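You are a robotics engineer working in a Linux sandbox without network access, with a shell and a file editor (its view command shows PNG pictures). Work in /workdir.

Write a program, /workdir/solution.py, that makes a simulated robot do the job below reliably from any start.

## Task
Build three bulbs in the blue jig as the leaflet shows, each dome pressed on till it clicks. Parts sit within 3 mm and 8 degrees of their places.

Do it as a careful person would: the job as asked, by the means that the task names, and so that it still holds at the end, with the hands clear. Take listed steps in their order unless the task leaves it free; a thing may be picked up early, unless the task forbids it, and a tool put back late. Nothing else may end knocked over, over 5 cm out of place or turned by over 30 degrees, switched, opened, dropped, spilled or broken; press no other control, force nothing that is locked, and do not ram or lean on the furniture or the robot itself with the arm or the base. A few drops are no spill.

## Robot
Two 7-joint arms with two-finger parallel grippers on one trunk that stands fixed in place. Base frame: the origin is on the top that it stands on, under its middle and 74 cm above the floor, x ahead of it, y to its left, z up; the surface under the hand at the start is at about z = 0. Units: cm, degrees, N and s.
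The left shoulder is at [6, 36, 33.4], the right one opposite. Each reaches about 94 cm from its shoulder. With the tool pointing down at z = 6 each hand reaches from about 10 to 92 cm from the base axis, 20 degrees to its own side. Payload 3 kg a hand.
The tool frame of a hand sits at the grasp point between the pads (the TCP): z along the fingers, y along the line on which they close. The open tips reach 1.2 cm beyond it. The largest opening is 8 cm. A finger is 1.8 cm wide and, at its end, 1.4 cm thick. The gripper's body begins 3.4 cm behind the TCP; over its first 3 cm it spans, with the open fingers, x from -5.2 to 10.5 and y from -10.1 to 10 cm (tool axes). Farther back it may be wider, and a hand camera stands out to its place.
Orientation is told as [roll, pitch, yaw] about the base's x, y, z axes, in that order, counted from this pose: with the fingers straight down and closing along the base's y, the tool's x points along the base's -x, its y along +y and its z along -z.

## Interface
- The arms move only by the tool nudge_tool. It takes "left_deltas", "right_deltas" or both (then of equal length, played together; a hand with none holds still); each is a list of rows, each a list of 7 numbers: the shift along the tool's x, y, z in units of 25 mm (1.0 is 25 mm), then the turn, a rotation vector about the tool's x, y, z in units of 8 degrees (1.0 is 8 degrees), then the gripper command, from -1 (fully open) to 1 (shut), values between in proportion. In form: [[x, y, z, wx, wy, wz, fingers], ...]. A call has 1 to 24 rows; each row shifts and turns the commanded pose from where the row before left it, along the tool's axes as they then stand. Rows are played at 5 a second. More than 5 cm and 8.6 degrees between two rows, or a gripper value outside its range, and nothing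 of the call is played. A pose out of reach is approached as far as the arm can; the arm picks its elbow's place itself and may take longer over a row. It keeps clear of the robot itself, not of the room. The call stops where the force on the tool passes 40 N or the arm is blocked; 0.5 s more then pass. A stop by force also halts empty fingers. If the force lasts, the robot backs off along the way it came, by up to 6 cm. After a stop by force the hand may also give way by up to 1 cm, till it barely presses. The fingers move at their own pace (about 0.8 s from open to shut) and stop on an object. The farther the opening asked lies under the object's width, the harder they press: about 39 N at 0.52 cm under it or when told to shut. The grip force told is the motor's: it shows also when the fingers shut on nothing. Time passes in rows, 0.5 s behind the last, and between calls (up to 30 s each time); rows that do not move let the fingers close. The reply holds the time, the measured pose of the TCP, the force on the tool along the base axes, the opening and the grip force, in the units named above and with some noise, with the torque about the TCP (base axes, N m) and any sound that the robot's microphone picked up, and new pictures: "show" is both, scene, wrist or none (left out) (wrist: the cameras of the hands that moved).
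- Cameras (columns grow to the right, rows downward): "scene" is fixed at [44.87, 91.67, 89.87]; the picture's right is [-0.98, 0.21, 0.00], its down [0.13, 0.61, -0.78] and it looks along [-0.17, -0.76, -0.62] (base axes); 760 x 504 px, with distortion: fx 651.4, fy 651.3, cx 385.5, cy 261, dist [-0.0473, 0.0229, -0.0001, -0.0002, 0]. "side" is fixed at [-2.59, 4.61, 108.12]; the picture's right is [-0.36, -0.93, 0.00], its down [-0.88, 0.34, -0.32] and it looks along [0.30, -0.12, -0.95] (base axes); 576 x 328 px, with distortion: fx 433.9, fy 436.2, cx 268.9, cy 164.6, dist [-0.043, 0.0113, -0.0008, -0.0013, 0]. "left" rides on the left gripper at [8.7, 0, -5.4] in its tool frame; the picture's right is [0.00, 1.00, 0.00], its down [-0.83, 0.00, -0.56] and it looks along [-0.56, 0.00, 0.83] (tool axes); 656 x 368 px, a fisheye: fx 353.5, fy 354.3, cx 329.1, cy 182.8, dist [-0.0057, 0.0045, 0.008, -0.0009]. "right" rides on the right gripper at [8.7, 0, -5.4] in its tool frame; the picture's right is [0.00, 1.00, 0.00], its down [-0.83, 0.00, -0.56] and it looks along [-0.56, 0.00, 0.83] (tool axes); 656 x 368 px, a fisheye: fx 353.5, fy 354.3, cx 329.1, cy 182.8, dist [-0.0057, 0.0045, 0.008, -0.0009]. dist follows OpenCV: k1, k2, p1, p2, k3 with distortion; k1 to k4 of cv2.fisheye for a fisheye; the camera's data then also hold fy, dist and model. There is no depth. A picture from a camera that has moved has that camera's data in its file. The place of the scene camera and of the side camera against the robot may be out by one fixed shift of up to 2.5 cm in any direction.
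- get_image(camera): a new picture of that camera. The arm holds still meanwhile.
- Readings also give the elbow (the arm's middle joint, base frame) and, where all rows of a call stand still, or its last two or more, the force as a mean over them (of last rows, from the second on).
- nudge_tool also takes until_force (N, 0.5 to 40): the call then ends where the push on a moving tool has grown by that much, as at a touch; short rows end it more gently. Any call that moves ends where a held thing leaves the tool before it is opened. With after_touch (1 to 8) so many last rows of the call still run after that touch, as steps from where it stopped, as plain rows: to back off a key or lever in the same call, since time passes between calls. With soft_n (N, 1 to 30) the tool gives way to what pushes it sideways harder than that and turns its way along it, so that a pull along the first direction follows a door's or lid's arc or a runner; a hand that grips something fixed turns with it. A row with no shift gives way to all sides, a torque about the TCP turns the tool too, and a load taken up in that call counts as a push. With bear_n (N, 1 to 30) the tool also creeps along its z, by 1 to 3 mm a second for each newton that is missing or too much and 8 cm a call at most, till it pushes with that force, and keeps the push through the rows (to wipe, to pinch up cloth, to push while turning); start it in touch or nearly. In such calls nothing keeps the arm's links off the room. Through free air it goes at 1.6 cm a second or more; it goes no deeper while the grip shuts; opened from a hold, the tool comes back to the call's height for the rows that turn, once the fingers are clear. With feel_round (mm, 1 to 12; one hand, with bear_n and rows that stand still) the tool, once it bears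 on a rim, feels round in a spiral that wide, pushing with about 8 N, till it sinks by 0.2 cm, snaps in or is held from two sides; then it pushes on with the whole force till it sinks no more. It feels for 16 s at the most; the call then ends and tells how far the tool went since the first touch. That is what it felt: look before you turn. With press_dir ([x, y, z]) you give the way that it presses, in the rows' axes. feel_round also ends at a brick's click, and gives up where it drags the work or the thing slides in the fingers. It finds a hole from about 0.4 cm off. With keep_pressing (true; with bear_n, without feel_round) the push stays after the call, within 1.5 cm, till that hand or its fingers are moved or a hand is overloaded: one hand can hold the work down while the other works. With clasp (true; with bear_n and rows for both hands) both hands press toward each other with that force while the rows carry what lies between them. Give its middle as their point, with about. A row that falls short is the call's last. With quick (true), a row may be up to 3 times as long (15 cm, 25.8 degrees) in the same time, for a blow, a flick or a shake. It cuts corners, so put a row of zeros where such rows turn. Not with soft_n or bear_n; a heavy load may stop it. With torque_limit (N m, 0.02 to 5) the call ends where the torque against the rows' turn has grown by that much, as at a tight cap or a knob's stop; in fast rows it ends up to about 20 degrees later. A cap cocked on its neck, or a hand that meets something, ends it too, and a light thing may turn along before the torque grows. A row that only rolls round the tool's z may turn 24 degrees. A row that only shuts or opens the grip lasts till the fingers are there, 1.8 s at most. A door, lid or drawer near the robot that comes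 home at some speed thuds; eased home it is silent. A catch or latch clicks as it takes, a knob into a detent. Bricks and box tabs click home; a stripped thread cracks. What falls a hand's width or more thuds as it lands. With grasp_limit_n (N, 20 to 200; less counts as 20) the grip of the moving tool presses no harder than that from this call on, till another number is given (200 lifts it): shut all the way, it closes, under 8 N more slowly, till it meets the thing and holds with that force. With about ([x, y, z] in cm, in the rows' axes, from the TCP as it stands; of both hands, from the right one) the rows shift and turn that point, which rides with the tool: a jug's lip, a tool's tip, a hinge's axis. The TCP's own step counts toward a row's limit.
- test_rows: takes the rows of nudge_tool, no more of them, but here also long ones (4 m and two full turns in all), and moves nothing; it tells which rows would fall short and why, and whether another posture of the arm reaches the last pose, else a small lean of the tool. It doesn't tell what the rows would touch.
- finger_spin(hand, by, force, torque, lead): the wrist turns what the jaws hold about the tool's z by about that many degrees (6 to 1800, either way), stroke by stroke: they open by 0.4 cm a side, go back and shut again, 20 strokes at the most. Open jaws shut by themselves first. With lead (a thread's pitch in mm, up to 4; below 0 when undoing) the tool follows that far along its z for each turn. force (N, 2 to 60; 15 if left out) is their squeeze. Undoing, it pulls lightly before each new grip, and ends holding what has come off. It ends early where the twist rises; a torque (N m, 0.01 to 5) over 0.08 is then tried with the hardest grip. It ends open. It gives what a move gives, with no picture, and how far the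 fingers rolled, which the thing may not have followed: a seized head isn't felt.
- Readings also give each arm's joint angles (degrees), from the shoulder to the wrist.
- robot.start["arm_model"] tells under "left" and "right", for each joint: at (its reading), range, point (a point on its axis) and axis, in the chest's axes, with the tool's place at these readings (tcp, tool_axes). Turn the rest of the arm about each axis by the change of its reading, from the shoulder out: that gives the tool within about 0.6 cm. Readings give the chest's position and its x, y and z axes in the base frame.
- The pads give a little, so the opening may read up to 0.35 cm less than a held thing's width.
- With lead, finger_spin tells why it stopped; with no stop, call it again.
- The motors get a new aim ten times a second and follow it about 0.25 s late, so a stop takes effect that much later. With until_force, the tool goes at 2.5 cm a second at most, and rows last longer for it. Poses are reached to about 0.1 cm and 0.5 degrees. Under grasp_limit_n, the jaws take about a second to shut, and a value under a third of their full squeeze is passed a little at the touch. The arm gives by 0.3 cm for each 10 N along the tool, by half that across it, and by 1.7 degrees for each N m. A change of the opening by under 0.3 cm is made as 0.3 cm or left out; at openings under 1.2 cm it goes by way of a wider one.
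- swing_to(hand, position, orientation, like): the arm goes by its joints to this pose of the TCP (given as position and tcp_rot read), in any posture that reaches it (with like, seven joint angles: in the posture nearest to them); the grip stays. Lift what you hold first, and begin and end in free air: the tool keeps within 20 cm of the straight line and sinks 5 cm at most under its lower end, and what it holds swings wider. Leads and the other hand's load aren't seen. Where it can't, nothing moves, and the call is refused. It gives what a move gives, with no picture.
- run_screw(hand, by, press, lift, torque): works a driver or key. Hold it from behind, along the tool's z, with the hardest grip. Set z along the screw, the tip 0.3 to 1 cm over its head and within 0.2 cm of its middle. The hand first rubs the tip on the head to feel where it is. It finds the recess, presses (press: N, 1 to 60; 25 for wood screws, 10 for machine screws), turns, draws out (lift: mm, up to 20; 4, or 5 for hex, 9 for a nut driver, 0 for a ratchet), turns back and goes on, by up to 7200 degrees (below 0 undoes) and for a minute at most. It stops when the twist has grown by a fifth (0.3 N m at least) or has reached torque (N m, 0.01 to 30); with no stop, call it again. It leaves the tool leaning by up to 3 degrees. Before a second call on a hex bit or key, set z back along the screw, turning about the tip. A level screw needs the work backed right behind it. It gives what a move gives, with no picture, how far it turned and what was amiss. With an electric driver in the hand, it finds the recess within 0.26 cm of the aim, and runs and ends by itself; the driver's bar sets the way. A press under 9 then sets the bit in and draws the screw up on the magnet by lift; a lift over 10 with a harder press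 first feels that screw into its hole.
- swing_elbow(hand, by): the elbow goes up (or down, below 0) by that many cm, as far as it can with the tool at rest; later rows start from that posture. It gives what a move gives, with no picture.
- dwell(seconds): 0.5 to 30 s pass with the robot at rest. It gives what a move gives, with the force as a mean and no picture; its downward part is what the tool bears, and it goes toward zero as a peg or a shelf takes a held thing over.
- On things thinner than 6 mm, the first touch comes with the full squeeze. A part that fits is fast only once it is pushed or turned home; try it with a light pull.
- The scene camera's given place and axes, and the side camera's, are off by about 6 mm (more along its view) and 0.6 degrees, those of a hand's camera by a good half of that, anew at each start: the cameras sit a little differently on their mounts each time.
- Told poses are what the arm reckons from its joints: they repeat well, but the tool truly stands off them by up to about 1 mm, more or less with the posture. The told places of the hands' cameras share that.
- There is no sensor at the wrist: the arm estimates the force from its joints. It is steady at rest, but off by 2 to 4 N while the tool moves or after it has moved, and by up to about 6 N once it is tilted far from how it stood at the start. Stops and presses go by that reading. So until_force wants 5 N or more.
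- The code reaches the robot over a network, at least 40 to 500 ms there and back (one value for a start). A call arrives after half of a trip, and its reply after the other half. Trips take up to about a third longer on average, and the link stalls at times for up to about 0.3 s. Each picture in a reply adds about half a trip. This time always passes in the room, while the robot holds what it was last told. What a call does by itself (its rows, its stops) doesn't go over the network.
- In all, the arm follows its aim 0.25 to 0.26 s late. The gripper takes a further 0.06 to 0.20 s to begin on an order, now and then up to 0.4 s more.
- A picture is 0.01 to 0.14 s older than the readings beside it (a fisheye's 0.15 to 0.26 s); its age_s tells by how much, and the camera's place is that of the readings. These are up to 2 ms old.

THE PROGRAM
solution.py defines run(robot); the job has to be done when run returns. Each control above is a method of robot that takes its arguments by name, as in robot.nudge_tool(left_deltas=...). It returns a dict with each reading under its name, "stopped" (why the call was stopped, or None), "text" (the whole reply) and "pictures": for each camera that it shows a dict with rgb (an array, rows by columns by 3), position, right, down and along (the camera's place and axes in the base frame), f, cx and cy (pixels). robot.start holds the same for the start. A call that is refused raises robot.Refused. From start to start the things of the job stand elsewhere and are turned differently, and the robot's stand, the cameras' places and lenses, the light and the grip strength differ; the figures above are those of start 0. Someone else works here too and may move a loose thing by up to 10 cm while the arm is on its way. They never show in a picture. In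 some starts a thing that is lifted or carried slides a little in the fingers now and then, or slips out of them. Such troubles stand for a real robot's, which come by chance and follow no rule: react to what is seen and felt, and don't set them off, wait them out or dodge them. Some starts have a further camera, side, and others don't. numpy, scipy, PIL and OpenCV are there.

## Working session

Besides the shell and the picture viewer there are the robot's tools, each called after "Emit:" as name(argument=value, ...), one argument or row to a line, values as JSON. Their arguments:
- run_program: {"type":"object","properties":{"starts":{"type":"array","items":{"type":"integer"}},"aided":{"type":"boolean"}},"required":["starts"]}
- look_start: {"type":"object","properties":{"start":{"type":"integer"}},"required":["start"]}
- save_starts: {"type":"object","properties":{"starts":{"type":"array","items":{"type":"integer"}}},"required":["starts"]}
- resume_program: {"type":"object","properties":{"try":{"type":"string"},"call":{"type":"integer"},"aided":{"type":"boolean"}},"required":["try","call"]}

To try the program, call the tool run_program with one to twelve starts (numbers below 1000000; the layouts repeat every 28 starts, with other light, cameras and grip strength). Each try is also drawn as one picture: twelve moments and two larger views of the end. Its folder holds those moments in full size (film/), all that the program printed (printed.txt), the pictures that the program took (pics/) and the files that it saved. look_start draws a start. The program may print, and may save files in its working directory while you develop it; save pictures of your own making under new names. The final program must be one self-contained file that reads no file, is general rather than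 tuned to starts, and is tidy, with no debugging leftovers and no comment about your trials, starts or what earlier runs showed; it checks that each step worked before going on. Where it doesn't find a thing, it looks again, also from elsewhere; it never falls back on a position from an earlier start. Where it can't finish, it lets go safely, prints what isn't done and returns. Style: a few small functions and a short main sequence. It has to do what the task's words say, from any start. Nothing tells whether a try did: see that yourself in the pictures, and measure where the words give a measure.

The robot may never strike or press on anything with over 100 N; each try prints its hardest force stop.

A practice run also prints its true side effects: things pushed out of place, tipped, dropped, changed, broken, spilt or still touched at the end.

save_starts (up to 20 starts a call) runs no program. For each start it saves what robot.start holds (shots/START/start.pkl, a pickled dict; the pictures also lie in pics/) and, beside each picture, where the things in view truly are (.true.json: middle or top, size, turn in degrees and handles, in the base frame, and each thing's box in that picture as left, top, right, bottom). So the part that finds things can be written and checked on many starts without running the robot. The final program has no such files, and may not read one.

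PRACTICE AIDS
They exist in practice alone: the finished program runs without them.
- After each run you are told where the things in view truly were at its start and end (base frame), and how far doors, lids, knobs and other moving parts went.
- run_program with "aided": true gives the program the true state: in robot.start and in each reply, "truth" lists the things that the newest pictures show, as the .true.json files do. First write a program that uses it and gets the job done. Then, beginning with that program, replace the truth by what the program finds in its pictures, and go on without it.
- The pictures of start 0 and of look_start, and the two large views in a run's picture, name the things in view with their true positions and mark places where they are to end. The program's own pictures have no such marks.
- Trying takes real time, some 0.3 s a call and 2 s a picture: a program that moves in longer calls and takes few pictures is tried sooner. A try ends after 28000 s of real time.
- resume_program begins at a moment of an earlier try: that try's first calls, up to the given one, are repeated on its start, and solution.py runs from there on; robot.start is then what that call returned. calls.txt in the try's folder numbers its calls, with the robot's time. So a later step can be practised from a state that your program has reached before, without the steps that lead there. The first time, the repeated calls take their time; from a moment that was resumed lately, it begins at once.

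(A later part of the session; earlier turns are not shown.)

```bash
cd /workdir; ls; wc -l src/*.py; diff -rq src /tmp/src_032
```

```text
calls.pkl
dev
log.txt
mk.sh
pics
runs
shots
solution.py
src
start0
trace.txt
   102 src/10_geom.py
    97 src/20_cam.py
    94 src/30_kin.py
    87 src/35_solids.py
   326 src/40_arm.py
   110 src/50_edges.py
   147 src/55_shapes.py
   250 src/60_find.py
   142 src/65_bench.py
   285 src/70_plan.py
   127 src/75_look.py
    87 src/78_close.py
   202 src/80_act.py
   120 src/90_main.py
  2176 total
Files src/78_close.py and /tmp/src_032/78_close.py differ
Files src/80_act.py and /tmp/src_032/80_act.py differ
```

```bash
cd /workdir; diff /tmp/src_032/78_close.py src/78_close.py; diff /tmp/src_032/80_act.py src/80_act.py; cat dev/x_askew.py
```

```text
43,44c43,46
< def fit_held_driver(view, tool, held):
<     """The picture can't tell how far off the driver is; on the line of sight, the likeliest place is taken."""
---
> def fit_held_driver(view, tool, held, spread):
>     """The picture can't tell how far off the driver is; on the line of sight, the likeliest place is taken.
> 
>     The spread tells how unsure its place is along the base's axes."""
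54,56c56,58
<     T, eye, sight = inv(tool) @ T, apply(inv(tool), view.eye), view.rays(pixel) @ tool[:3, :3]
<     middle, weights = apply(T, DRIVER.middle), sight / np.array([0.13, 0.13, 0.07]) ** 2
<     return shifted(T, eye + sight * ((middle - eye) @ weights) / (sight @ weights) - middle), match
---
>     eye, sight = view.eye - 0.055 * tool[:3, 0], view.rays(pixel)      # its colours show a little toward the camera
>     middle, weights = apply(T, DRIVER.middle), sight / np.square(spread)
>     return inv(tool) @ shifted(T, eye + sight * ((middle - eye) @ weights) / (sight @ weights) - middle), match
59,60c61,62
< def measure_held(arm, view):
<     """Finds how the part really sits between the fingers."""
---
> def measure_held(arm, view, standing=False):
>     """Finds how the part really sits between the fingers. While it stands, its height is sure; later it may slide."""
64c66
<         T, match = fit_held_driver(view, arm.tool, arm.held)
---
>         T, match = fit_held_driver(view, arm.tool, arm.held, (0.13, 0.13, 0.04) if standing else (0.05, 0.05, 0.15))
57a58,59
>     if part.kind is DRIVER:
>         measure_held(arm, arm.look(), standing=True)

# ==== dev: let drivers go badly over the pocket, and try to right them
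def find_in_body(view, body):
    centre = pose(apply(body, 4.6 * Z), body[:3, :3])
    poses = [centre @ pose(rotation=turn(X, b) @ turn(Y, a)) @ pose(-DRIVER.middle)
             for a, b in grid(range(-45, 46, 9), range(-36, 37, 9))]
    match, T, pixel = match_driver(view, poses, 1.0, 12)
    return T is not None and Part(DRIVER, shifted(T, view.on_level(pixel, centre[2, 3]) - centre[:3, 3]), match)
def _look_in(bench, plan):
    view = look_at([plan.arm], bench, apply(plan.goal, 2 * Z), 16, lambda swivel, tilt, R: abs(swivel) / 120 + tilt / 5)
    body = bench.bulbs[plan.socket][0].T
    d = find_in_body(view, body); t = _true(DRIVER, plan.goal[:3, 3])
    log('INBODY', d and '%s axis %s m%.2f' % (d.middle - body[:3, 3] * [1, 1, 0], d.T[:3, 2], d.match), 'TRUE', np.array(t['centre']) - body[:3, 3] * [1, 1, 0], t.get('tilt'), t['yaw'], t.get('foot_top_z'))
    return d, t
def _stroke(bench, plan, d):
    arm = plan.arm
    out = unit((apply(d.T, 3 * Z) - plan.goal[:3, 3]) * [1, 1, 0])
    arm.grip(0); go(arm, bench, plan.place, plan.over)
    T = touching(apply(plan.goal, 3 * Z) + 0.8 * out, arm.sent[:3, :3])
    if approach(arm, shifted(T, 1.3 * Z)) or feel(arm, shifted(T, -0.5 * Z)):
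        log('touch', arm.tool[2, 3] - T[2, 3])
        feel(arm, shifted(arm.sent, -1.6 * out - 0.25 * Z), 12)
    lift(arm, plan.over[2, 3])
_ins = insert; _rng = np.random.default_rng(int(time.time() * 1000) % 100000)
def insert(bench, plan):
    if plan.part.kind is not DRIVER: return _ins(bench, plan)
    arm, height = plan.arm, plan.arm.sent[2, 3]
    T = aim(bench, plan)
    h = _rng.choice([1.15, 1.15, 2.5, 5.0]); a = _rng.choice([0, 180, 0, 180, 90, 270, 45, 135]) + _rng.normal(0, 10)
    off = turn(Z, a + 90) @ X * (_rng.uniform(.3, .5) if h < 2 else _rng.uniform(0.1, .4))
    log('STAGE h', h, 'off', off)
    approach(arm, shifted(T, h * Z + off)); let_go(arm, 1.3); lift(arm, height)
    plan.part.T = bench.seat(DRIVER, plan.socket); bench.bulbs[plan.socket].append(plan.part)
    for k in range(4):
        d, t = _look_in(bench, plan)
        if not d or (t.get('tilt') or 0) < 5 and t['centre'][2] < 5.7 or k == 3: break
        _stroke(bench, plan, d)
_pk = pick
def pick(bench, plan):
    _pk(bench, plan)
    if plan.part.kind is DRIVER: plan.arm.look()
_fa2 = fit_all
def fit_all(arms, bench, kind):
    if kind in (BODY, DRIVER): _fa2(arms, bench, kind)
```

```bash
cd /workdir; cp /tmp/src_032/78_close.py /tmp/src_032/80_act.py src/; cp -r /tmp/src_032 /workdir/dev/src_032; cat src/78_close.py src/80_act.py src/90_main.py
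```

```text
# ---------------------------------------------------------------- measuring at close range

def hide_nearer(view, bench, point, but=()):
    for part in sum(bench.bulbs, bench.parts):
        if part not in but and np.linalg.norm(part.middle - view.eye) < np.linalg.norm(point - view.eye):
            view.hide(part.hull)


def refit(view, bench, part):
    """Looks for the part where it was last seen. Whether it is there, as far as the picture can tell."""
    hide_nearer(view, bench, part.middle, [part])
    if view.shows(view.project(part.hull)).mean() < 0.6:
        return True
    if part.kind is DRIVER:
        new = fit_driver(view, part.T, (-4, 0, 4))
    else:
        new = fit_white_part(view, part.kind, part.T)
    if new is None or new.match < (0.8 if part.kind is DRIVER else 0.55):
        return False
    part.T = new.T
    return True


def fit_held_white_part(view, tool, held, width):
    """A dome gives a little in the grip, and any part may have slid down."""
    def shape(eye):
        edges = held.kind.edges(eye)
        x, y, _ = apply(T, edges[:, 0]).T
        return edges[(x > 0) | (np.abs(y) < width / 2 + 0.1)]

    squash = min((width + 0.15) / DOME.width, 1) if held.kind is DOME else 1
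    to_camera = inv(view.T) @ tool @ np.diag([1, squash, 1, 1])
    spread, best = [0.3, 0.1, 0.3, 1, 0.01 if held.kind is DOME else 5, 0.01], (held.T, 0)
    for slide in np.arange(0, 1.7 if held.kind is BODY else 1, 0.4):
        T = shifted(held.T, -slide * tool[2, :3])
        x, match, _ = fit_edges([(view, view.grey, shape)], lambda x: [to_camera @ twist(x) @ T],
                                spread, (14, 9, 5, 3, 2))
        if match > best[1] + 0.05:
            best = twist(x) @ T, match
    return best


def fit_held_driver(view, tool, held):
    """The picture can't tell how far off the driver is; on the line of sight, the likeliest place is taken."""
    pinch = pose([0, 0, 0.9])
    fits = []
    for angle in range(-24, 25, 3):
        swung = pinch @ pose(rotation=turn(Y, angle)) @ inv(pinch)
        match, T, pixel = match_driver(view, [tool @ swung @ held.T], 0.8, 22)
        fits.append((match - 0.01 * (angle != 0) - 0.001 * abs(angle), T, pixel))
    match, T, pixel = max(fits, key=lambda fit: fit[0])
    if T is None:
        return held.T, 0
    T, eye, sight = inv(tool) @ T, apply(inv(tool), view.eye), view.rays(pixel) @ tool[:3, :3]
    middle, weights = apply(T, DRIVER.middle), sight / np.array([0.13, 0.13, 0.07]) ** 2
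    return shifted(T, eye + sight * ((middle - eye) @ weights) / (sight @ weights) - middle), match


def measure_held(arm, view):
    """Finds how the part really sits between the fingers."""
    if not arm.holds:
        raise Stuck(f'the {arm.held.kind.name} has slipped out of the fingers')
    if arm.held.kind is DRIVER:
        T, match = fit_held_driver(view, arm.tool, arm.held)
    else:
        T, match = fit_held_white_part(view, arm.tool, arm.held, arm.width)
    arm.held.match = match
    if match > (0.75 if arm.held.kind is DRIVER else 0.45):
        arm.held.T = T


def measure_seat(view, bench, socket, kind):
    """How far the socket, or the rim of the body in it, is from where it was thought to be."""
    bulb = bench.bulbs[socket]
    hide_nearer(view, bench, bench.seat(BODY, socket)[:3, 3], bulb)
    if bulb:
        old, point = bulb[0].T, BODY.height * Z
        new, match, _ = fit_pose(view, body_edges, old, [0.3, 0.3, 0.3, 0.5, 0.5, 0.01], (9, 5, 3, 2), BODY.height)
    else:
        old, point = bench.jig, [(socket - 1) * PITCH, 0, 3.1]
        new, match = fit_jig(view, old, [0.3, 0.3, 0.15, 0.3, 0.3, 1], (9, 5, 3, 2))
    expected, seen = apply(old, point), apply(new, point)
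    if kind is DRIVER:      # like the driver itself, the rim is placed by its known height
        seen = view.on_level(view.project(seen), expected[2])
    return (seen - expected) * (match > 0.4)
# ---------------------------------------------------------------- handling the parts

# For each kind: how far above its seat it meets the socket's edge, where the lowering ends, how far above
# its seat it may stop and still be in, and by how much the fingers open to let it go.
FITS = {BODY: (1.9, -0.5, 0.6, 1.55), DRIVER: (0.9, 0.3, 0.55, 0.35),
        PLATE: (0.9, -0.4, 0.4, 0.6), DOME: (0.65, -0.4, 0.32, 1.6)}
FEELING = np.array([(0, 0), (0, 0), (0.2, 0), (-0.2, 0), (0, 0.18), (0, -0.18), (0.4, 0), (-0.4, 0)])
# Inside a seated body, fingers on a driver's faces, or on its edges, have room to open only above these heights.
LEDGE, RIM_FOOT = 7.18, 7.5


def approach(arm, T):
    """Goes level till it is over T, and then down to it. Whether something has stopped it."""
    arm.move(at_height(T, arm.sent[2, 3]), within=1.2)
    return arm.move(T, 1.0, until_force=8)


def feel(arm, T, force=6):
    """Goes slowly down to T, or till it touches. Whether it has touched."""
    return arm.move(T, 0.3, until_force=force)


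def lift(arm, height):
    arm.move(at_height(arm.sent, height), within=2.5)


def let_go(arm, opening):
    arm.held = None
    arm.grip(opening)


def take(arm, part, grasp):
    """From right above the part: goes down and grips it."""
    if approach(arm, part.T @ grasp.tool):
        raise Stuck(f'something is in the way to the {part.kind.name}')
    opening = arm.opening
    arm.grip(0)
    if not 0.8 * min(grasp.width, part.kind.width) - 0.1 < arm.width < grasp.width + 0.5:
        arm.grip(opening)
        raise Stuck(f'the fingers have missed the {part.kind.name}')
    arm.held = Part(part.kind, inv(arm.tool) @ part.T)


def pick(bench, plan):
    arm, part = plan.arm, plan.part
    top = above_part(part.T @ plan.grasp.tool)
    part.inspected = False
    part.missed.append((arm, top))
    arm.grip(plan.grasp.opening)
    go(arm, bench, plan.pick, top)
    view = arm.look()
    arm.hide_robot(view)
    if not refit(view, bench, part):
        raise Stuck(f"the {part.kind.name} isn't where it was")
    take(arm, part, plan.grasp)
    part.missed.clear()
    bench.parts.remove(part)
    lift(arm, top[2, 3])


def carry(bench, plan):
    plan.arm.travel(plan.place, bench.solids(), plan.over)


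def set_down(bench, plan):
    arm, part, height = plan.arm, plan.part, plan.arm.sent[2, 3]
    measure_held(arm, arm.look())
    T = plan.goal @ inv(arm.held.T)
    if part.kind is DRIVER or lowest(carried(T, hand_balls(arm.width))) < 0.2:
        T = plan.goal @ plan.grasp.tool
    if not approach(arm, shifted(T, 1.5 * Z)):
        feel(arm, shifted(T, -0.7 * Z))
    part.T, part.moved, part.inspected, part.distance = plan.goal, True, False, np.inf
    bench.parts.append(part)
    let_go(arm, plan.grasp.opening)
    lift(arm, height)


def drag(bench, stroke):
    """Presses lightly on the part with shut fingers, and draws it along."""
    arm, part, top = stroke.arm, stroke.part, above_part(stroke.start)
    part.inspected, part.missed = False, []
    arm.grip(0)
    go(arm, bench, stroke.posture, top)
    if approach(arm, shifted(stroke.start, 0.7 * Z)) or feel(arm, shifted(stroke.start, -0.5 * Z)):
        arm.move(shifted(arm.sent, -0.1 * Z))
        feel(arm, shifted(arm.sent, stroke.shift), 10)
        part.T = shifted(part.T, (arm.tool - stroke.start)[:3, 3] * [1, 1, 0])
    lift(arm, top[2, 3])


def aim(bench, plan):
    """The tool's pose with the part in its seat, from a picture that shows both."""
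    arm = plan.arm
    view = arm.look()
    measure_held(arm, view)
    if gap(inv(arm.held.T), plan.grasp.tool)[1] > 14:
        raise Stuck(f'the {arm.held.kind.name} has turned in the fingers')
    arm.hide_robot(view)
    view.hide(apply(arm.tool, arm.held.hull))
    return shifted(plan.goal, measure_seat(view, bench, plan.socket, plan.part.kind)) @ inv(arm.held.T)


def lower_in(bench, plan):
    """Lowers the part into its socket. Where it stops on the edge, it looks again and tries a little aside."""
    arm, height = plan.arm, plan.arm.sent[2, 3]
    edge_height, end, allowed, _ = FITS[plan.part.kind]
    for aside in FEELING:
        T = aim(bench, plan)
        T = shifted(T, aside @ unit(T[:3, :2].T * [1, 1, 0]))
        if plan.grasp.by_edges:
            T = above(T, (finger_balls(0), RIM_FOOT - end))
        if not approach(arm, shifted(T, (edge_height + 0.7) * Z)):
            feel(arm, shifted(T, end * Z))
        if arm.tool[2, 3] - max(T[2, 3], (plan.goal @ plan.grasp.tool)[2, 3]) < allowed:
            return T
        lift(arm, height)
    raise Stuck(f"the {plan.part.kind.name} doesn't go in")


def let_go_driver(arm, T, opening, height):
    """Raises the driver till the fingers have room to open, so that it drops home."""
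    arm.held = None
    for more in (0, 0.15, 0.3):
        arm.move(above(T, (finger_balls(0), height + more)))
        arm.grip(opening)
        if arm.width > arm.opening - 0.12:
            return
        arm.grip(0)


def insert(bench, plan):
    arm, part, height = plan.arm, plan.part, plan.arm.sent[2, 3]
    arm.sounds.clear()
    T = lower_in(bench, plan)
    plan.goal = at_height(pose((T @ arm.held.T)[:3, 3], plan.goal[:3, :3]), part.kind.seat)
    part.T, bench.unchecked = bench.seat(part.kind, plan.socket), plan
    bench.bulbs[plan.socket].append(part)
    opening = max(arm.width + FITS[part.kind][3], 1.25)
    if part.kind is DRIVER:
        let_go_driver(arm, T, opening, RIM_FOOT if plan.grasp.by_edges else LEDGE)
    else:
        let_go(arm, opening)
    lift(arm, height)


def press(bench, plan):
    """Presses on the part with shut fingers, on a dome till it clicks. How far it stands above its seat."""
    arm, kind = plan.arm, plan.part.kind
    if gap(arm.sent, plan.over)[0] > 3:
        go(arm, bench, plan.place, plan.over)
    T = touching(apply(plan.goal, kind.height * Z), arm.sent[:3, :3])
    arm.grip(0)
    if arm.width > 0.5:
        arm.held, bench.unchecked = Part(kind, inv(plan.grasp.tool)), None
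        bench.bulbs[plan.socket].pop()
        raise Stuck(f'the {kind.name} has stuck to the fingers')
    approach(arm, shifted(T, 0.7 * Z))
    for force in (20, 28, 34) if kind is DOME else (6,):
        touched = feel(arm, shifted(T, -(0.3 + force / 25) * Z), force)
        proud = arm.tool[2, 3] - T[2, 3] if touched else -1.0
        if arm.heard('snap') or abs(proud) > 0.3:
            break
    lift(arm, plan.over[2, 3])
    return proud


def body_in_socket(bench, plan):
    """Looks into the seated body. How far its pins are turned from the jig's line, or None if it isn't there."""
    def dislike(swivel, tilt, R):
        return abs(swivel) / 120 + tilt / 5

    for distance in (16, 22, 30):
        view = look_at([plan.arm], bench, apply(plan.goal, 4 * Z), distance, dislike)
        body = view and fit_white_part(view, BODY, plan.goal, 0.2)
        angle = body and pocket_turn(view, body.T)
        if angle is not None and np.linalg.norm(body.middle - plan.part.middle) < 0.6:
            return angle
    return None


def check(bench, plan):
    """Makes sure that the part last put in sits right, and takes it out again if it doesn't."""
    arm, part = plan.arm, plan.part
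    if part.kind is BODY:
        angle = body_in_socket(bench, plan)
        part.T = pose(part.T[:3, 3], turn(Z, angle or 0) @ bench.jig[:3, :3])
        sits, proud = angle is not None and abs(angle) < 4, 0
    else:
        proud = press(bench, plan)
        sits = arm.heard('snap') if part.kind is DOME else abs(proud) < 0.25
    if not sits:
        arm.grip(plan.grasp.opening if part.kind.width > 2 else 1.9)
        go(arm, bench, plan.place, plan.over)
    bench.unchecked = None
    if not sits:
        bench.bulbs[plan.socket].pop()
        part.T = shifted(plan.goal, max(proud, 0) / 2 * Z)
        take(arm, part, plan.grasp)
        raise Stuck(f"the {part.kind.name} doesn't sit right")
# ---------------------------------------------------------------- the job

def rise(arm):
    """Takes the hand and its load straight up, clear of all parts."""
    top = above(arm.sent, (np.vstack([hand_balls(8), arm.load]), LOOSE_HEIGHT + 2))
    if arm.sent[2, 3] < 15:
        with suppress(Stuck):
            lift(arm, max(top[2, 3], arm.sent[2, 3] + 3))


def put_aside(arm, bench):
    """Stands what the hand holds on a free spot."""
    part, grasp = Part(arm.held.kind, arm.tool @ arm.held.T), Grasp(arm.held.kind, inv(arm.held.T), 2.1, arm.width)
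    goals = [(stood(rest, part.kind, spot, angle, 0), cost + 10 * (tilt_of(rest) > 20))
             for spot, cost in free_spots([arm, arm.other], bench, part)
             for rest, _ in part.kind.rests for angle in range(0, 360, 30)]
    for goal, _ in sorted(goals, key=lambda goal: goal[1] + unhandiness(arm, goal[0] @ grasp.tool)):
        q, cost = place_posture(arm, bench, part, grasp, goal, None)
        if q is not None:
            plan = Plan(cost, arm, part, grasp, goal, None, None, q)
            carry(bench, plan)
            return set_down(bench, plan)
    raise Stuck(f'there is no place for the {part.kind.name}')


def free_hands(arms, bench):
    """Gets both hands empty and up in the free."""
    for arm in arms:
        if arm.held:
            arm.call('dwell', seconds=1)
        if not arm.holds:
            arm.held = None
        rise(arm)
        if arm.holds:
            put_aside(arm, bench)


def advance(arms, bench, kind):
    """Takes the next step toward a part of this kind in each socket."""
    if bench.unchecked:
        return check(bench, bench.unchecked)
    if not bench.loose(kind):
        search_anew(arms, bench, kind, bench.jig[:3, 3])
    plan = choose_plan(arms, bench, kind)
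    if plan is None:
        raise Impasse(f'no {kind.name} can be brought into the jig')
    if not plan.part.inspected:
        inspect(arms, bench, plan.part)
    elif isinstance(plan, Stroke):
        drag(bench, plan)
        inspect(arms, bench, plan.part)
    else:
        pick(bench, plan)
        carry(bench, plan)
        (set_down if plan.socket is None else insert)(bench, plan)


def recover(arms, bench):
    """After a step has failed: frees the hands and looks for what may have got lost."""
    where = min((arm.tool[:3, 3] for arm in arms if not arm.parked), key=lambda p: p[2], default=bench.jig[:3, 3])
    free_hands(arms, bench)
    bench.seen[:] = False
    search(arms, bench, KINDS, where, 36)


def fit_all(arms, bench, kind):
    failed = False
    for _ in range(60):
        try:
            if failed:
                recover(arms, bench)
            if not bench.open_sockets(kind) and not bench.unchecked:
                return
            advance(arms, bench, kind)
            failed = False
        except Stuck:
            failed = True
    raise Impasse(f'a {kind.name} could not be fitted')


def put_down_here(arm):
    """Lowers what the hand holds till it touches, and lets go."""
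    arm.move(above(arm.sent, (arm.load, -0.5)), 1.0, until_force=6)
    let_go(arm, min(arm.width + 1.4, 8))


def withdraw(arms, bench):
    """Parks both arms with empty hands."""
    for attempt in range(5):
        with suppress(Stuck):
            for arm in arms:
                if arm.holds and attempt > 1:
                    put_down_here(arm)
            free_hands(arms, bench)
            for arm in arms:
                arm.park(bench.solids())
            return


def not_done(bench):
    """What each socket still lacks, in words."""
    sure = [len(bulb) - bool(bench.unchecked and bench.unchecked.socket == i) for i, bulb in enumerate(bench.bulbs)]
    return '; '.join(f'socket {i + 1} lacks its ' + ', '.join(kind.name for kind in KINDS[count:])
                     for i, count in enumerate(sure) if count < len(KINDS))


def run(robot):
    reading, bench = dict(robot.start), Bench()
    arms = left, right = Arm(robot, reading, 'left'), Arm(robot, reading, 'right')
    left.other, right.other = right, left
    try:
        for arm in arms:
            lift(arm, max(arm.sent[2, 3], 36))
        withdraw(arms, bench)
        survey(arms, bench)
        for kind in KINDS:
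            fit_all(arms, bench, kind)
    except (Stuck, Impasse) as trouble:
        print(f'Not finished, as {trouble}: {not_done(bench)}.')
    withdraw(arms, bench)
```

```bash
cd /workdir; cat src/10_geom.py src/65_bench.py src/75_look.py
```

```text
"""Builds three bulbs in the blue jig: bodies, drivers, diode plates, and domes that are pressed on till they click.

The hands' cameras find the jig and the parts. Each part is looked at closely, picked up, measured between the
fingers, lowered into its socket by feel, and checked. One that can't be taken as it stands is first set down
elsewhere. After a step that fails, the hands are freed, the bench is looked over again and a new plan is made.
"""
from contextlib import suppress
from copy import copy
from itertools import islice, product

import cv2
import numpy as np
from scipy import ndimage
from scipy.optimize import least_squares
from scipy.sparse.csgraph import dijkstra
from scipy.spatial.distance import cdist
from scipy.spatial.transform import Rotation

# ---------------------------------------------------------------- geometry (cm, degrees)

X, Y, Z = np.eye(3)
DOWN = np.diag([-1.0, 1.0, -1.0])


def unit(v):
    return v / np.maximum(np.linalg.norm(v, axis=-1, keepdims=True), 1e-12)


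def turn(axis, angle):
    """Rotation matrix (or a stack of them) about a unit axis."""
    return Rotation.from_rotvec(np.multiply.outer(np.radians(angle), axis)).as_matrix()


def pose(position=(0, 0, 0), rotation=None):
    T = np.eye(4)
    T[:3, 3] = position
    if rotation is not None:
        T[:3, :3] = rotation
    return T


def apply(T, points):
    return np.asarray(points) @ T[:3, :3].T + T[:3, 3]


def inv(T):
    return pose(-T[:3, :3].T @ T[:3, 3], T[:3, :3].T)


def shifted(T, by):
    return pose(by) @ T


def at_height(T, z):
    return shifted(T, (z - T[2, 3]) * Z)


def twist(v):
    """The pose given by a shift and a rotation vector in degrees."""
    return pose(v[:3], Rotation.from_rotvec(v[3:], degrees=True).as_matrix())


def rotvec(R):
    return Rotation.from_matrix(R).as_rotvec(degrees=True)


def gap(A, B):
    """Distance and angle between two poses."""
    return np.linalg.norm(A[:3, 3] - B[:3, 3]), np.linalg.norm(rotvec(A[:3, :3].T @ B[:3, :3]))


def between(A, B, share):
    spin = Rotation.from_rotvec(share * rotvec(A[:3, :3].T @ B[:3, :3]), degrees=True)
    return pose(A[:3, 3] + share * (B[:3, 3] - A[:3, 3]), A[:3, :3] @ spin.as_matrix())


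def pointing(yaw, lean=0.0):
    """The tool's axes, fingers down and camera behind as seen along yaw, the tips leaning toward the camera."""
    return turn(Z, yaw) @ DOWN @ turn(Y, lean)


def yaw_of(v):
    return np.degrees(np.arctan2(v[1], v[0]))


def tilt_of(T):
    return np.degrees(np.arccos(np.clip(T[2, 2], -1, 1)))


def wrap(angle, period=360):
    return (angle + period / 2) % period - period / 2


def circle(radius, z, n=48):
    a = np.arange(n) * 2 * np.pi / n
    return np.stack([radius * np.cos(a), radius * np.sin(a), np.full(n, z)], 1)


def grid(*axes):
    return np.stack(np.meshgrid(*axes, indexing='ij'), -1).reshape(-1, len(axes)).astype(float)


# ---------------------------------------------------------------- what is known of the bench

REACH_ALONG = 58        # the job's things lie within this distance to either side of the jig
WALL = 44               # and the wall stands this far behind it
CEILING = 90            # the arms keep under this height
ROOMY, TIGHT, GRAZING = 0.35, 0.05, -0.4        # gaps between a hand at work and the outlines of the things round it
CELLS = grid(MAP_X, MAP_Y, [1.5]).reshape(len(MAP_X), len(MAP_Y), 3)


def bare(view):
    return ramp(np.abs(view.grey - 80), 45, 25) * ramp(np.abs(view.blue), 0.08, 0.04)


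def guess_jig(views):
    blue = mosaic(views, lambda view: ramp(view.blue, 0.07, 0.14), JIG_TOP)
    return find_oblong(blue, mosaic(views, bare, 0.5), (12.45, 2.97), range(-180, 0, 5))


class Bench:
    def __init__(self):
        self.jig = self.tray = None
        self.origin = pose([24, 0, 0])      # the base's axes at the jig; till it is found, as near as it may be
        self.fixed = [level(13), self.across(14, 27.5)]     # till more has been seen
        self.screens = []           # corners of things that hide the top
        self.parts = []             # the loose ones
        self.bulbs = [[], [], []]   # the parts that sit in each socket
        self.unchecked = None       # the plan by which a part was put in that has still to be checked
        self.seen = np.zeros(CELLS.shape[:2], bool)
        self.margin = ROOMY

    def but(self, **changes):
        other = copy(self)
        vars(other).update(changes)
        return other

    def set_jig(self, T):
        first, self.origin = self.jig is None, pose(T[:3, 3] * [1, 1, 0])
        self.jig = self.origin @ pose(rotation=turn(Z, yaw_of(T[:3, 0])))
        if first:
            self.fixed = [level(LOOSE_HEIGHT), self.across(14, 27.5), *self.surroundings()]

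    def across(self, behind, height, span=(-200, 200)):
        """All that lies farther than this behind the jig, up to the height."""
        return box(self.origin, (behind, 90), span, (0, height))

    def surroundings(self):
        """Room for whatever stands beyond the job's own stretch of the bench."""
        spans = (-200, -REACH_ALONG - 6), (REACH_ALONG + 6, 200)
        return [self.across(behind, height, span) for span in spans for behind, height in ((-14, 13), (19, 27.5))]

    def find_fixtures(self, views):
        near = np.abs(CELLS[..., 1] - self.jig[1, 3]) < REACH_ALONG - 15
        self.fixed = [*self.surroundings(), box(self.jig, (-12.5, 12.5), (-3, 3), (0, JIG_TOP)),
                      box(self.jig, (-14.7, 14.7), (-1.15, 1.15), (0, 0.32))]
        self.fixed += [drum(self.jig @ pose(x * X), 0.5, (0, 0.55)) for x in (-13.55, 13.55)]
        self.fixed += [drum(self.jig @ pose(i * PITCH * X), 1.8, (0, 3.1)) for i in (-1, 0, 1)]

        white = mosaic(views, whiteness, 0.3)
        foot, score = find_oblong(white, 1 - white, (21, 1.2), np.arange(-120, -60, 1.5), near, open_back=True)
        if score > 0.6:
            board = foot @ pose(-1.2 * Y, turn(X, -36))
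            self.fixed += [box(board, (-21.7, 21.7), (-0.5, 9), (0, 33.2)), box(foot, (-21.7, 21.7), (6, 21), (0, 10))]
            self.screens.append(np.vstack([apply(board, grid([-22, 22], [-0.3], [0, 33])),
                                           apply(foot, grid([-22, 22], [21], [0]))]))
        else:
            self.fixed.append(self.across(19, 27.5))

        dark = mosaic(views, lambda view: ramp(view.grey, 95, 45) * ramp(np.abs(view.blue), 0.08, 0.04), 0.6)
        tray, score = find_oblong(dark, (1 - dark) * mosaic(views, bare, 0.6), TRAY_HALF, range(-180, 0, 3), near)
        if score > 0.12:
            self.tray = tray = fit_tray(views, tray)
            self.fixed.append(box(tray, *np.outer(TRAY_HALF + 0.1, [-1, 1]), (0, TRAY_TOP)))
            for x in (-7.7, 0, 7.7):
                self.fixed += [drum(tray @ pose([x, -4, 0]), 1.9, (0, 2.5)),
                               box(tray, (x - 1.2, x + 1.2), (3.8, 5.6), (0, 1.6))]

        red = mosaic(views, lambda view: ramp(view.red, 0.15, 0.25), 3) > 0.5
        labels, count = ndimage.label(ndimage.binary_opening(red & (np.abs(CELLS[..., 0] - 25) < 25), iterations=3))
        for i in range(count):
            centre, size, angle = cv2.minAreaRect(CELLS[labels == i + 1, :2].astype(np.float32))
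            spans = np.outer(np.add(size, 1.5), [-0.5, 0.5])
            self.fixed.append(box(pose([*centre, 0], turn(Z, angle)), *spans, (0, 3.1)))

    def on_tray(self, point):
        return self.tray is not None and (np.abs(apply(inv(self.tray), point)[:2]) < TRAY_HALF).all()

    def floor(self, point):
        if (np.abs(apply(inv(self.jig), point)[:2]) < [12.45, 2.97]).all():
            return JIG_TOP
        return TRAY_TOP * self.on_tray(point)

    def within(self, points):
        return (np.abs(points - self.jig[:3, 3] + 3 * X)[..., :2] < [31, REACH_ALONG]).all(-1)

    def solids(self, without=()):
        parts = [part for part in sum(self.bulbs, self.parts) if part not in without]
        room = [self.across(WALL, 150), box(pose(), (-90, 120), (-200, 200), (CEILING, 200))]
        return room + MAST + self.fixed + [solid for part in parts for solid in part.solids]

    def seat(self, kind, socket):
        """Where a part belongs. The driver's board is toward the robot, and all else goes by the body."""
        if self.bulbs[socket]:
            return self.bulbs[socket][0].T @ pose((kind.seat - BODY.seat) * Z)
        return self.jig @ pose([(socket - 1) * PITCH, 0, kind.seat])

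    def open_sockets(self, kind):
        return [i for i, bulb in enumerate(self.bulbs) if len(bulb) == KINDS.index(kind)]

    def loose(self, kind):
        return [part for part in self.parts if part.kind is kind]

    def missing(self, kind):
        return sum(len(bulb) <= KINDS.index(kind) for bulb in self.bulbs) - len(self.loose(kind))

    def notice(self, view):
        """Brings the list of loose parts up to date with a picture."""
        for corners in self.screens + [part.hull for bulb in self.bulbs for part in bulb]:
            view.hide(corners)
        rows, columns = view.grey.shape
        ground = view.on_level(grid(range(rows), range(columns))[:, ::-1].reshape(rows, columns, 2), 2.0)
        allowed = self.within(ground) & (view.hidden == 0) & (unit(view.eye - ground)[..., 2] > 0.64)
        found = find_white_parts(view, allowed, self.floor) + find_drivers(view, allowed, self.floor)
        found = [part for part in found if view.shows(view.project(part.hull)).mean() > 0.75]
        for part in found:
            view.hide(part.hull)

        def plain(points):
            round_them = view.shows(view.project(points[..., None, :] + circle(2.5, 0, 8))).all(-1)
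            return round_them & (unit(view.eye - points)[..., 2] > 0.75)

        self.seen |= plain(CELLS) & (np.linalg.norm(view.eye - CELLS, axis=-1) < 52)
        for old in list(self.parts):
            room = 1.5 if old.kind is DRIVER else 3.5
            new = min((p for p in found if (p.kind is DRIVER) == (old.kind is DRIVER)),
                      key=lambda p: np.linalg.norm(p.middle - old.middle), default=None)
            if new and np.linalg.norm(new.middle - old.middle) < room:
                found.remove(new)
                if new.distance < max(old.distance, 30):
                    old.update(new)
            elif plain(old.middle) and np.linalg.norm(old.middle - view.eye) < max(old.distance, 35):
                self.parts.remove(old)
        self.parts += found
# ---------------------------------------------------------------- looking round

def go(arm, bench, q, T):
    arm.other.park(bench.solids())
    arm.travel(q, bench.solids(), T)


def from_above(swivel, tilt, R):
    return abs(swivel) / 120 + abs(tilt) / 12


def look_at(arms, bench, point, distance, dislike=from_above):
    """A picture of the point by the arm that can take it best, or None."""
    point = np.array(point, float)
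    options = [(*arm.viewpoint(point, distance, bench.solids(), dislike), arm) for arm in arms]
    for _, q, T, arm in sorted(options, key=lambda option: option[0] + option[3].parked):
        if q is not None:
            try:
                go(arm, bench, q, T)
            except Stuck:
                continue
            view = arm.look()
            arm.hide_robot(view)
            return view
    return None


def find_jig(arms, bench):
    """Looks along the bench for a blue oblong, and makes sure of it from right above."""
    views = []
    for y, distance in ((-20, 55), (10, 50), (-45, 50), (-20, 42), (40, 50), (-70, 50)):
        views += filter(None, [look_at(arms, bench, [30, y, 0], distance)])
        jig, score = guess_jig(views)
        view = score > 0.3 and look_at(arms, bench, jig[:3, 3], 42)
        if view:
            views.append(view)
            jig, match = fit_jig(view, guess_jig([view])[0], [1, 1, 0.5, 0.5, 0.5, 3], (10, 6, 4, 3, 2))
            if match > 0.7:
                return bench.set_jig(jig)
    raise Stuck('the jig was not found')


def calibrate(arm, bench, swivels):
    """Learns from pictures of the jig how the hand's camera sits, and where the jig is."""
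    views = []
    for wanted, distance in zip(swivels, (20, 27, 20)):
        def dislike(swivel, tilt, R):
            return abs(swivel - wanted) / 30 + np.degrees(np.arccos(-R[2, 2])) / 15

        tries = (look_at([arm], bench, apply(bench.jig, 2 * Z), distance + more, dislike) for more in (0, 8, 20))
        views += islice(filter(None, tries), 1)
    views = [view for view in views if view.shows(view.project(apply(bench.jig, grid([-9, 9], [0], [2])))).any()]
    if views:
        mount, jig, match = fit_mount(views, bench.jig)
        if match > 0.6:
            arm.mount, arm.calibrated = mount, True
            bench.set_jig(jig)


def survey(arms, bench):
    """Finds the jig, the things round it and the parts."""
    find_jig(arms, bench)
    for swivels in ((-90, 0, 90), (-45, 20, 60)):
        for arm in sorted(arms, key=lambda arm: -abs(bench.jig[1, 3] - arm.base[1])):
            if not arm.calibrated:
                calibrate(arm, bench, swivels)
    points = [(x, bench.jig[1, 3] + y, 0) for x, y in ((18, -36), (40, -36), (40, 0), (18, 0), (18, 40), (40, 40))]
    views = list(filter(None, (look_at(arms, bench, point, 42) for point in points)))
    bench.find_fixtures(views)
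    for view in views:
        bench.notice(view)
    search(arms, bench, KINDS, bench.jig[:3, 3], 36)


def search(arms, bench, kinds, near, distance, dislike=from_above):
    """Looks at what has not been seen, the nearest first, till no part of these kinds is missing."""
    robot = [*MAST[:1], *(drum(pose(arm.base), 9, (0, 9)) for arm in arms)]
    wanted = bench.within(CELLS) & (clearance(balls_of(CELLS.reshape(-1, 3), 0)[:, None], robot + bench.fixed)
                                    > 0).reshape(CELLS.shape[:2])
    remote = np.linalg.norm(CELLS - near, axis=-1)
    for _ in range(14):
        wanted &= ~bench.seen
        need = cv2.GaussianBlur(wanted.astype(np.float32), (0, 0), 7) * wanted
        if need.max() < 0.1 or all(bench.missing(kind) <= 0 for kind in kinds):
            return
        point = CELLS.reshape(-1, 3)[((need > 0.1) * (need + 0.3) / (remote + 15)).argmax()]
        wanted &= np.linalg.norm(CELLS - point, axis=-1) > 7
        view = look_at(arms, bench, point, distance, dislike)
        if view:
            bench.notice(view)


def search_anew(arms, bench, kind, near):
    """Goes over the whole bench for a part that is missing: from above, from the side and from nearer by.

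    Where there seem to be too many of another kind, it may have been taken for one of them."""
    for distance, slant in ((36, 0), (30, 24), (28, 0)):
        for part in sorted(bench.parts, key=lambda part: np.linalg.norm(part.middle - near)):
            if bench.missing(kind) > 0 > bench.missing(part.kind) and part in bench.parts and not part.inspected:
                with suppress(Stuck):
                    inspect(arms, bench, part)
        if bench.missing(kind) > 0:
            bench.seen[:] = False
            search(arms, bench, [kind], near, distance, lambda swivel, tilt, R: from_above(swivel, tilt - slant, R))


def inspect(arms, bench, part):
    """Takes a close look at a loose part, and forgets it if it isn't there."""
    def dislike(swivel, tilt, R):
        return abs(swivel) / 120 + (abs(tilt - 24) / 10 if part.kind is DRIVER else tilt / 12 + 3 * (tilt > 20))

    for distance in (16, 21, 26, 33, 42)[part.kind is not BODY or not part.upright:]:
        view = look_at(arms, bench, part.middle, distance, dislike)
        if view is None:
            continue
        part.distance = np.inf
        bench.notice(view)
        if part not in bench.parts:
            raise Stuck(f'the {part.kind.name} is gone')
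        part.inspected = np.isfinite(part.distance)
        if part.inspected and part.kind is BODY and part.upright:
            angle = pocket_turn(view, part.T)
            part.T, part.inspected = part.T @ pose(rotation=turn(Z, angle or 0)), angle is not None
        if part.inspected:
            return
    bench.parts.remove(part)
    raise Stuck(f"the {part.kind.name} can't be made out")
```

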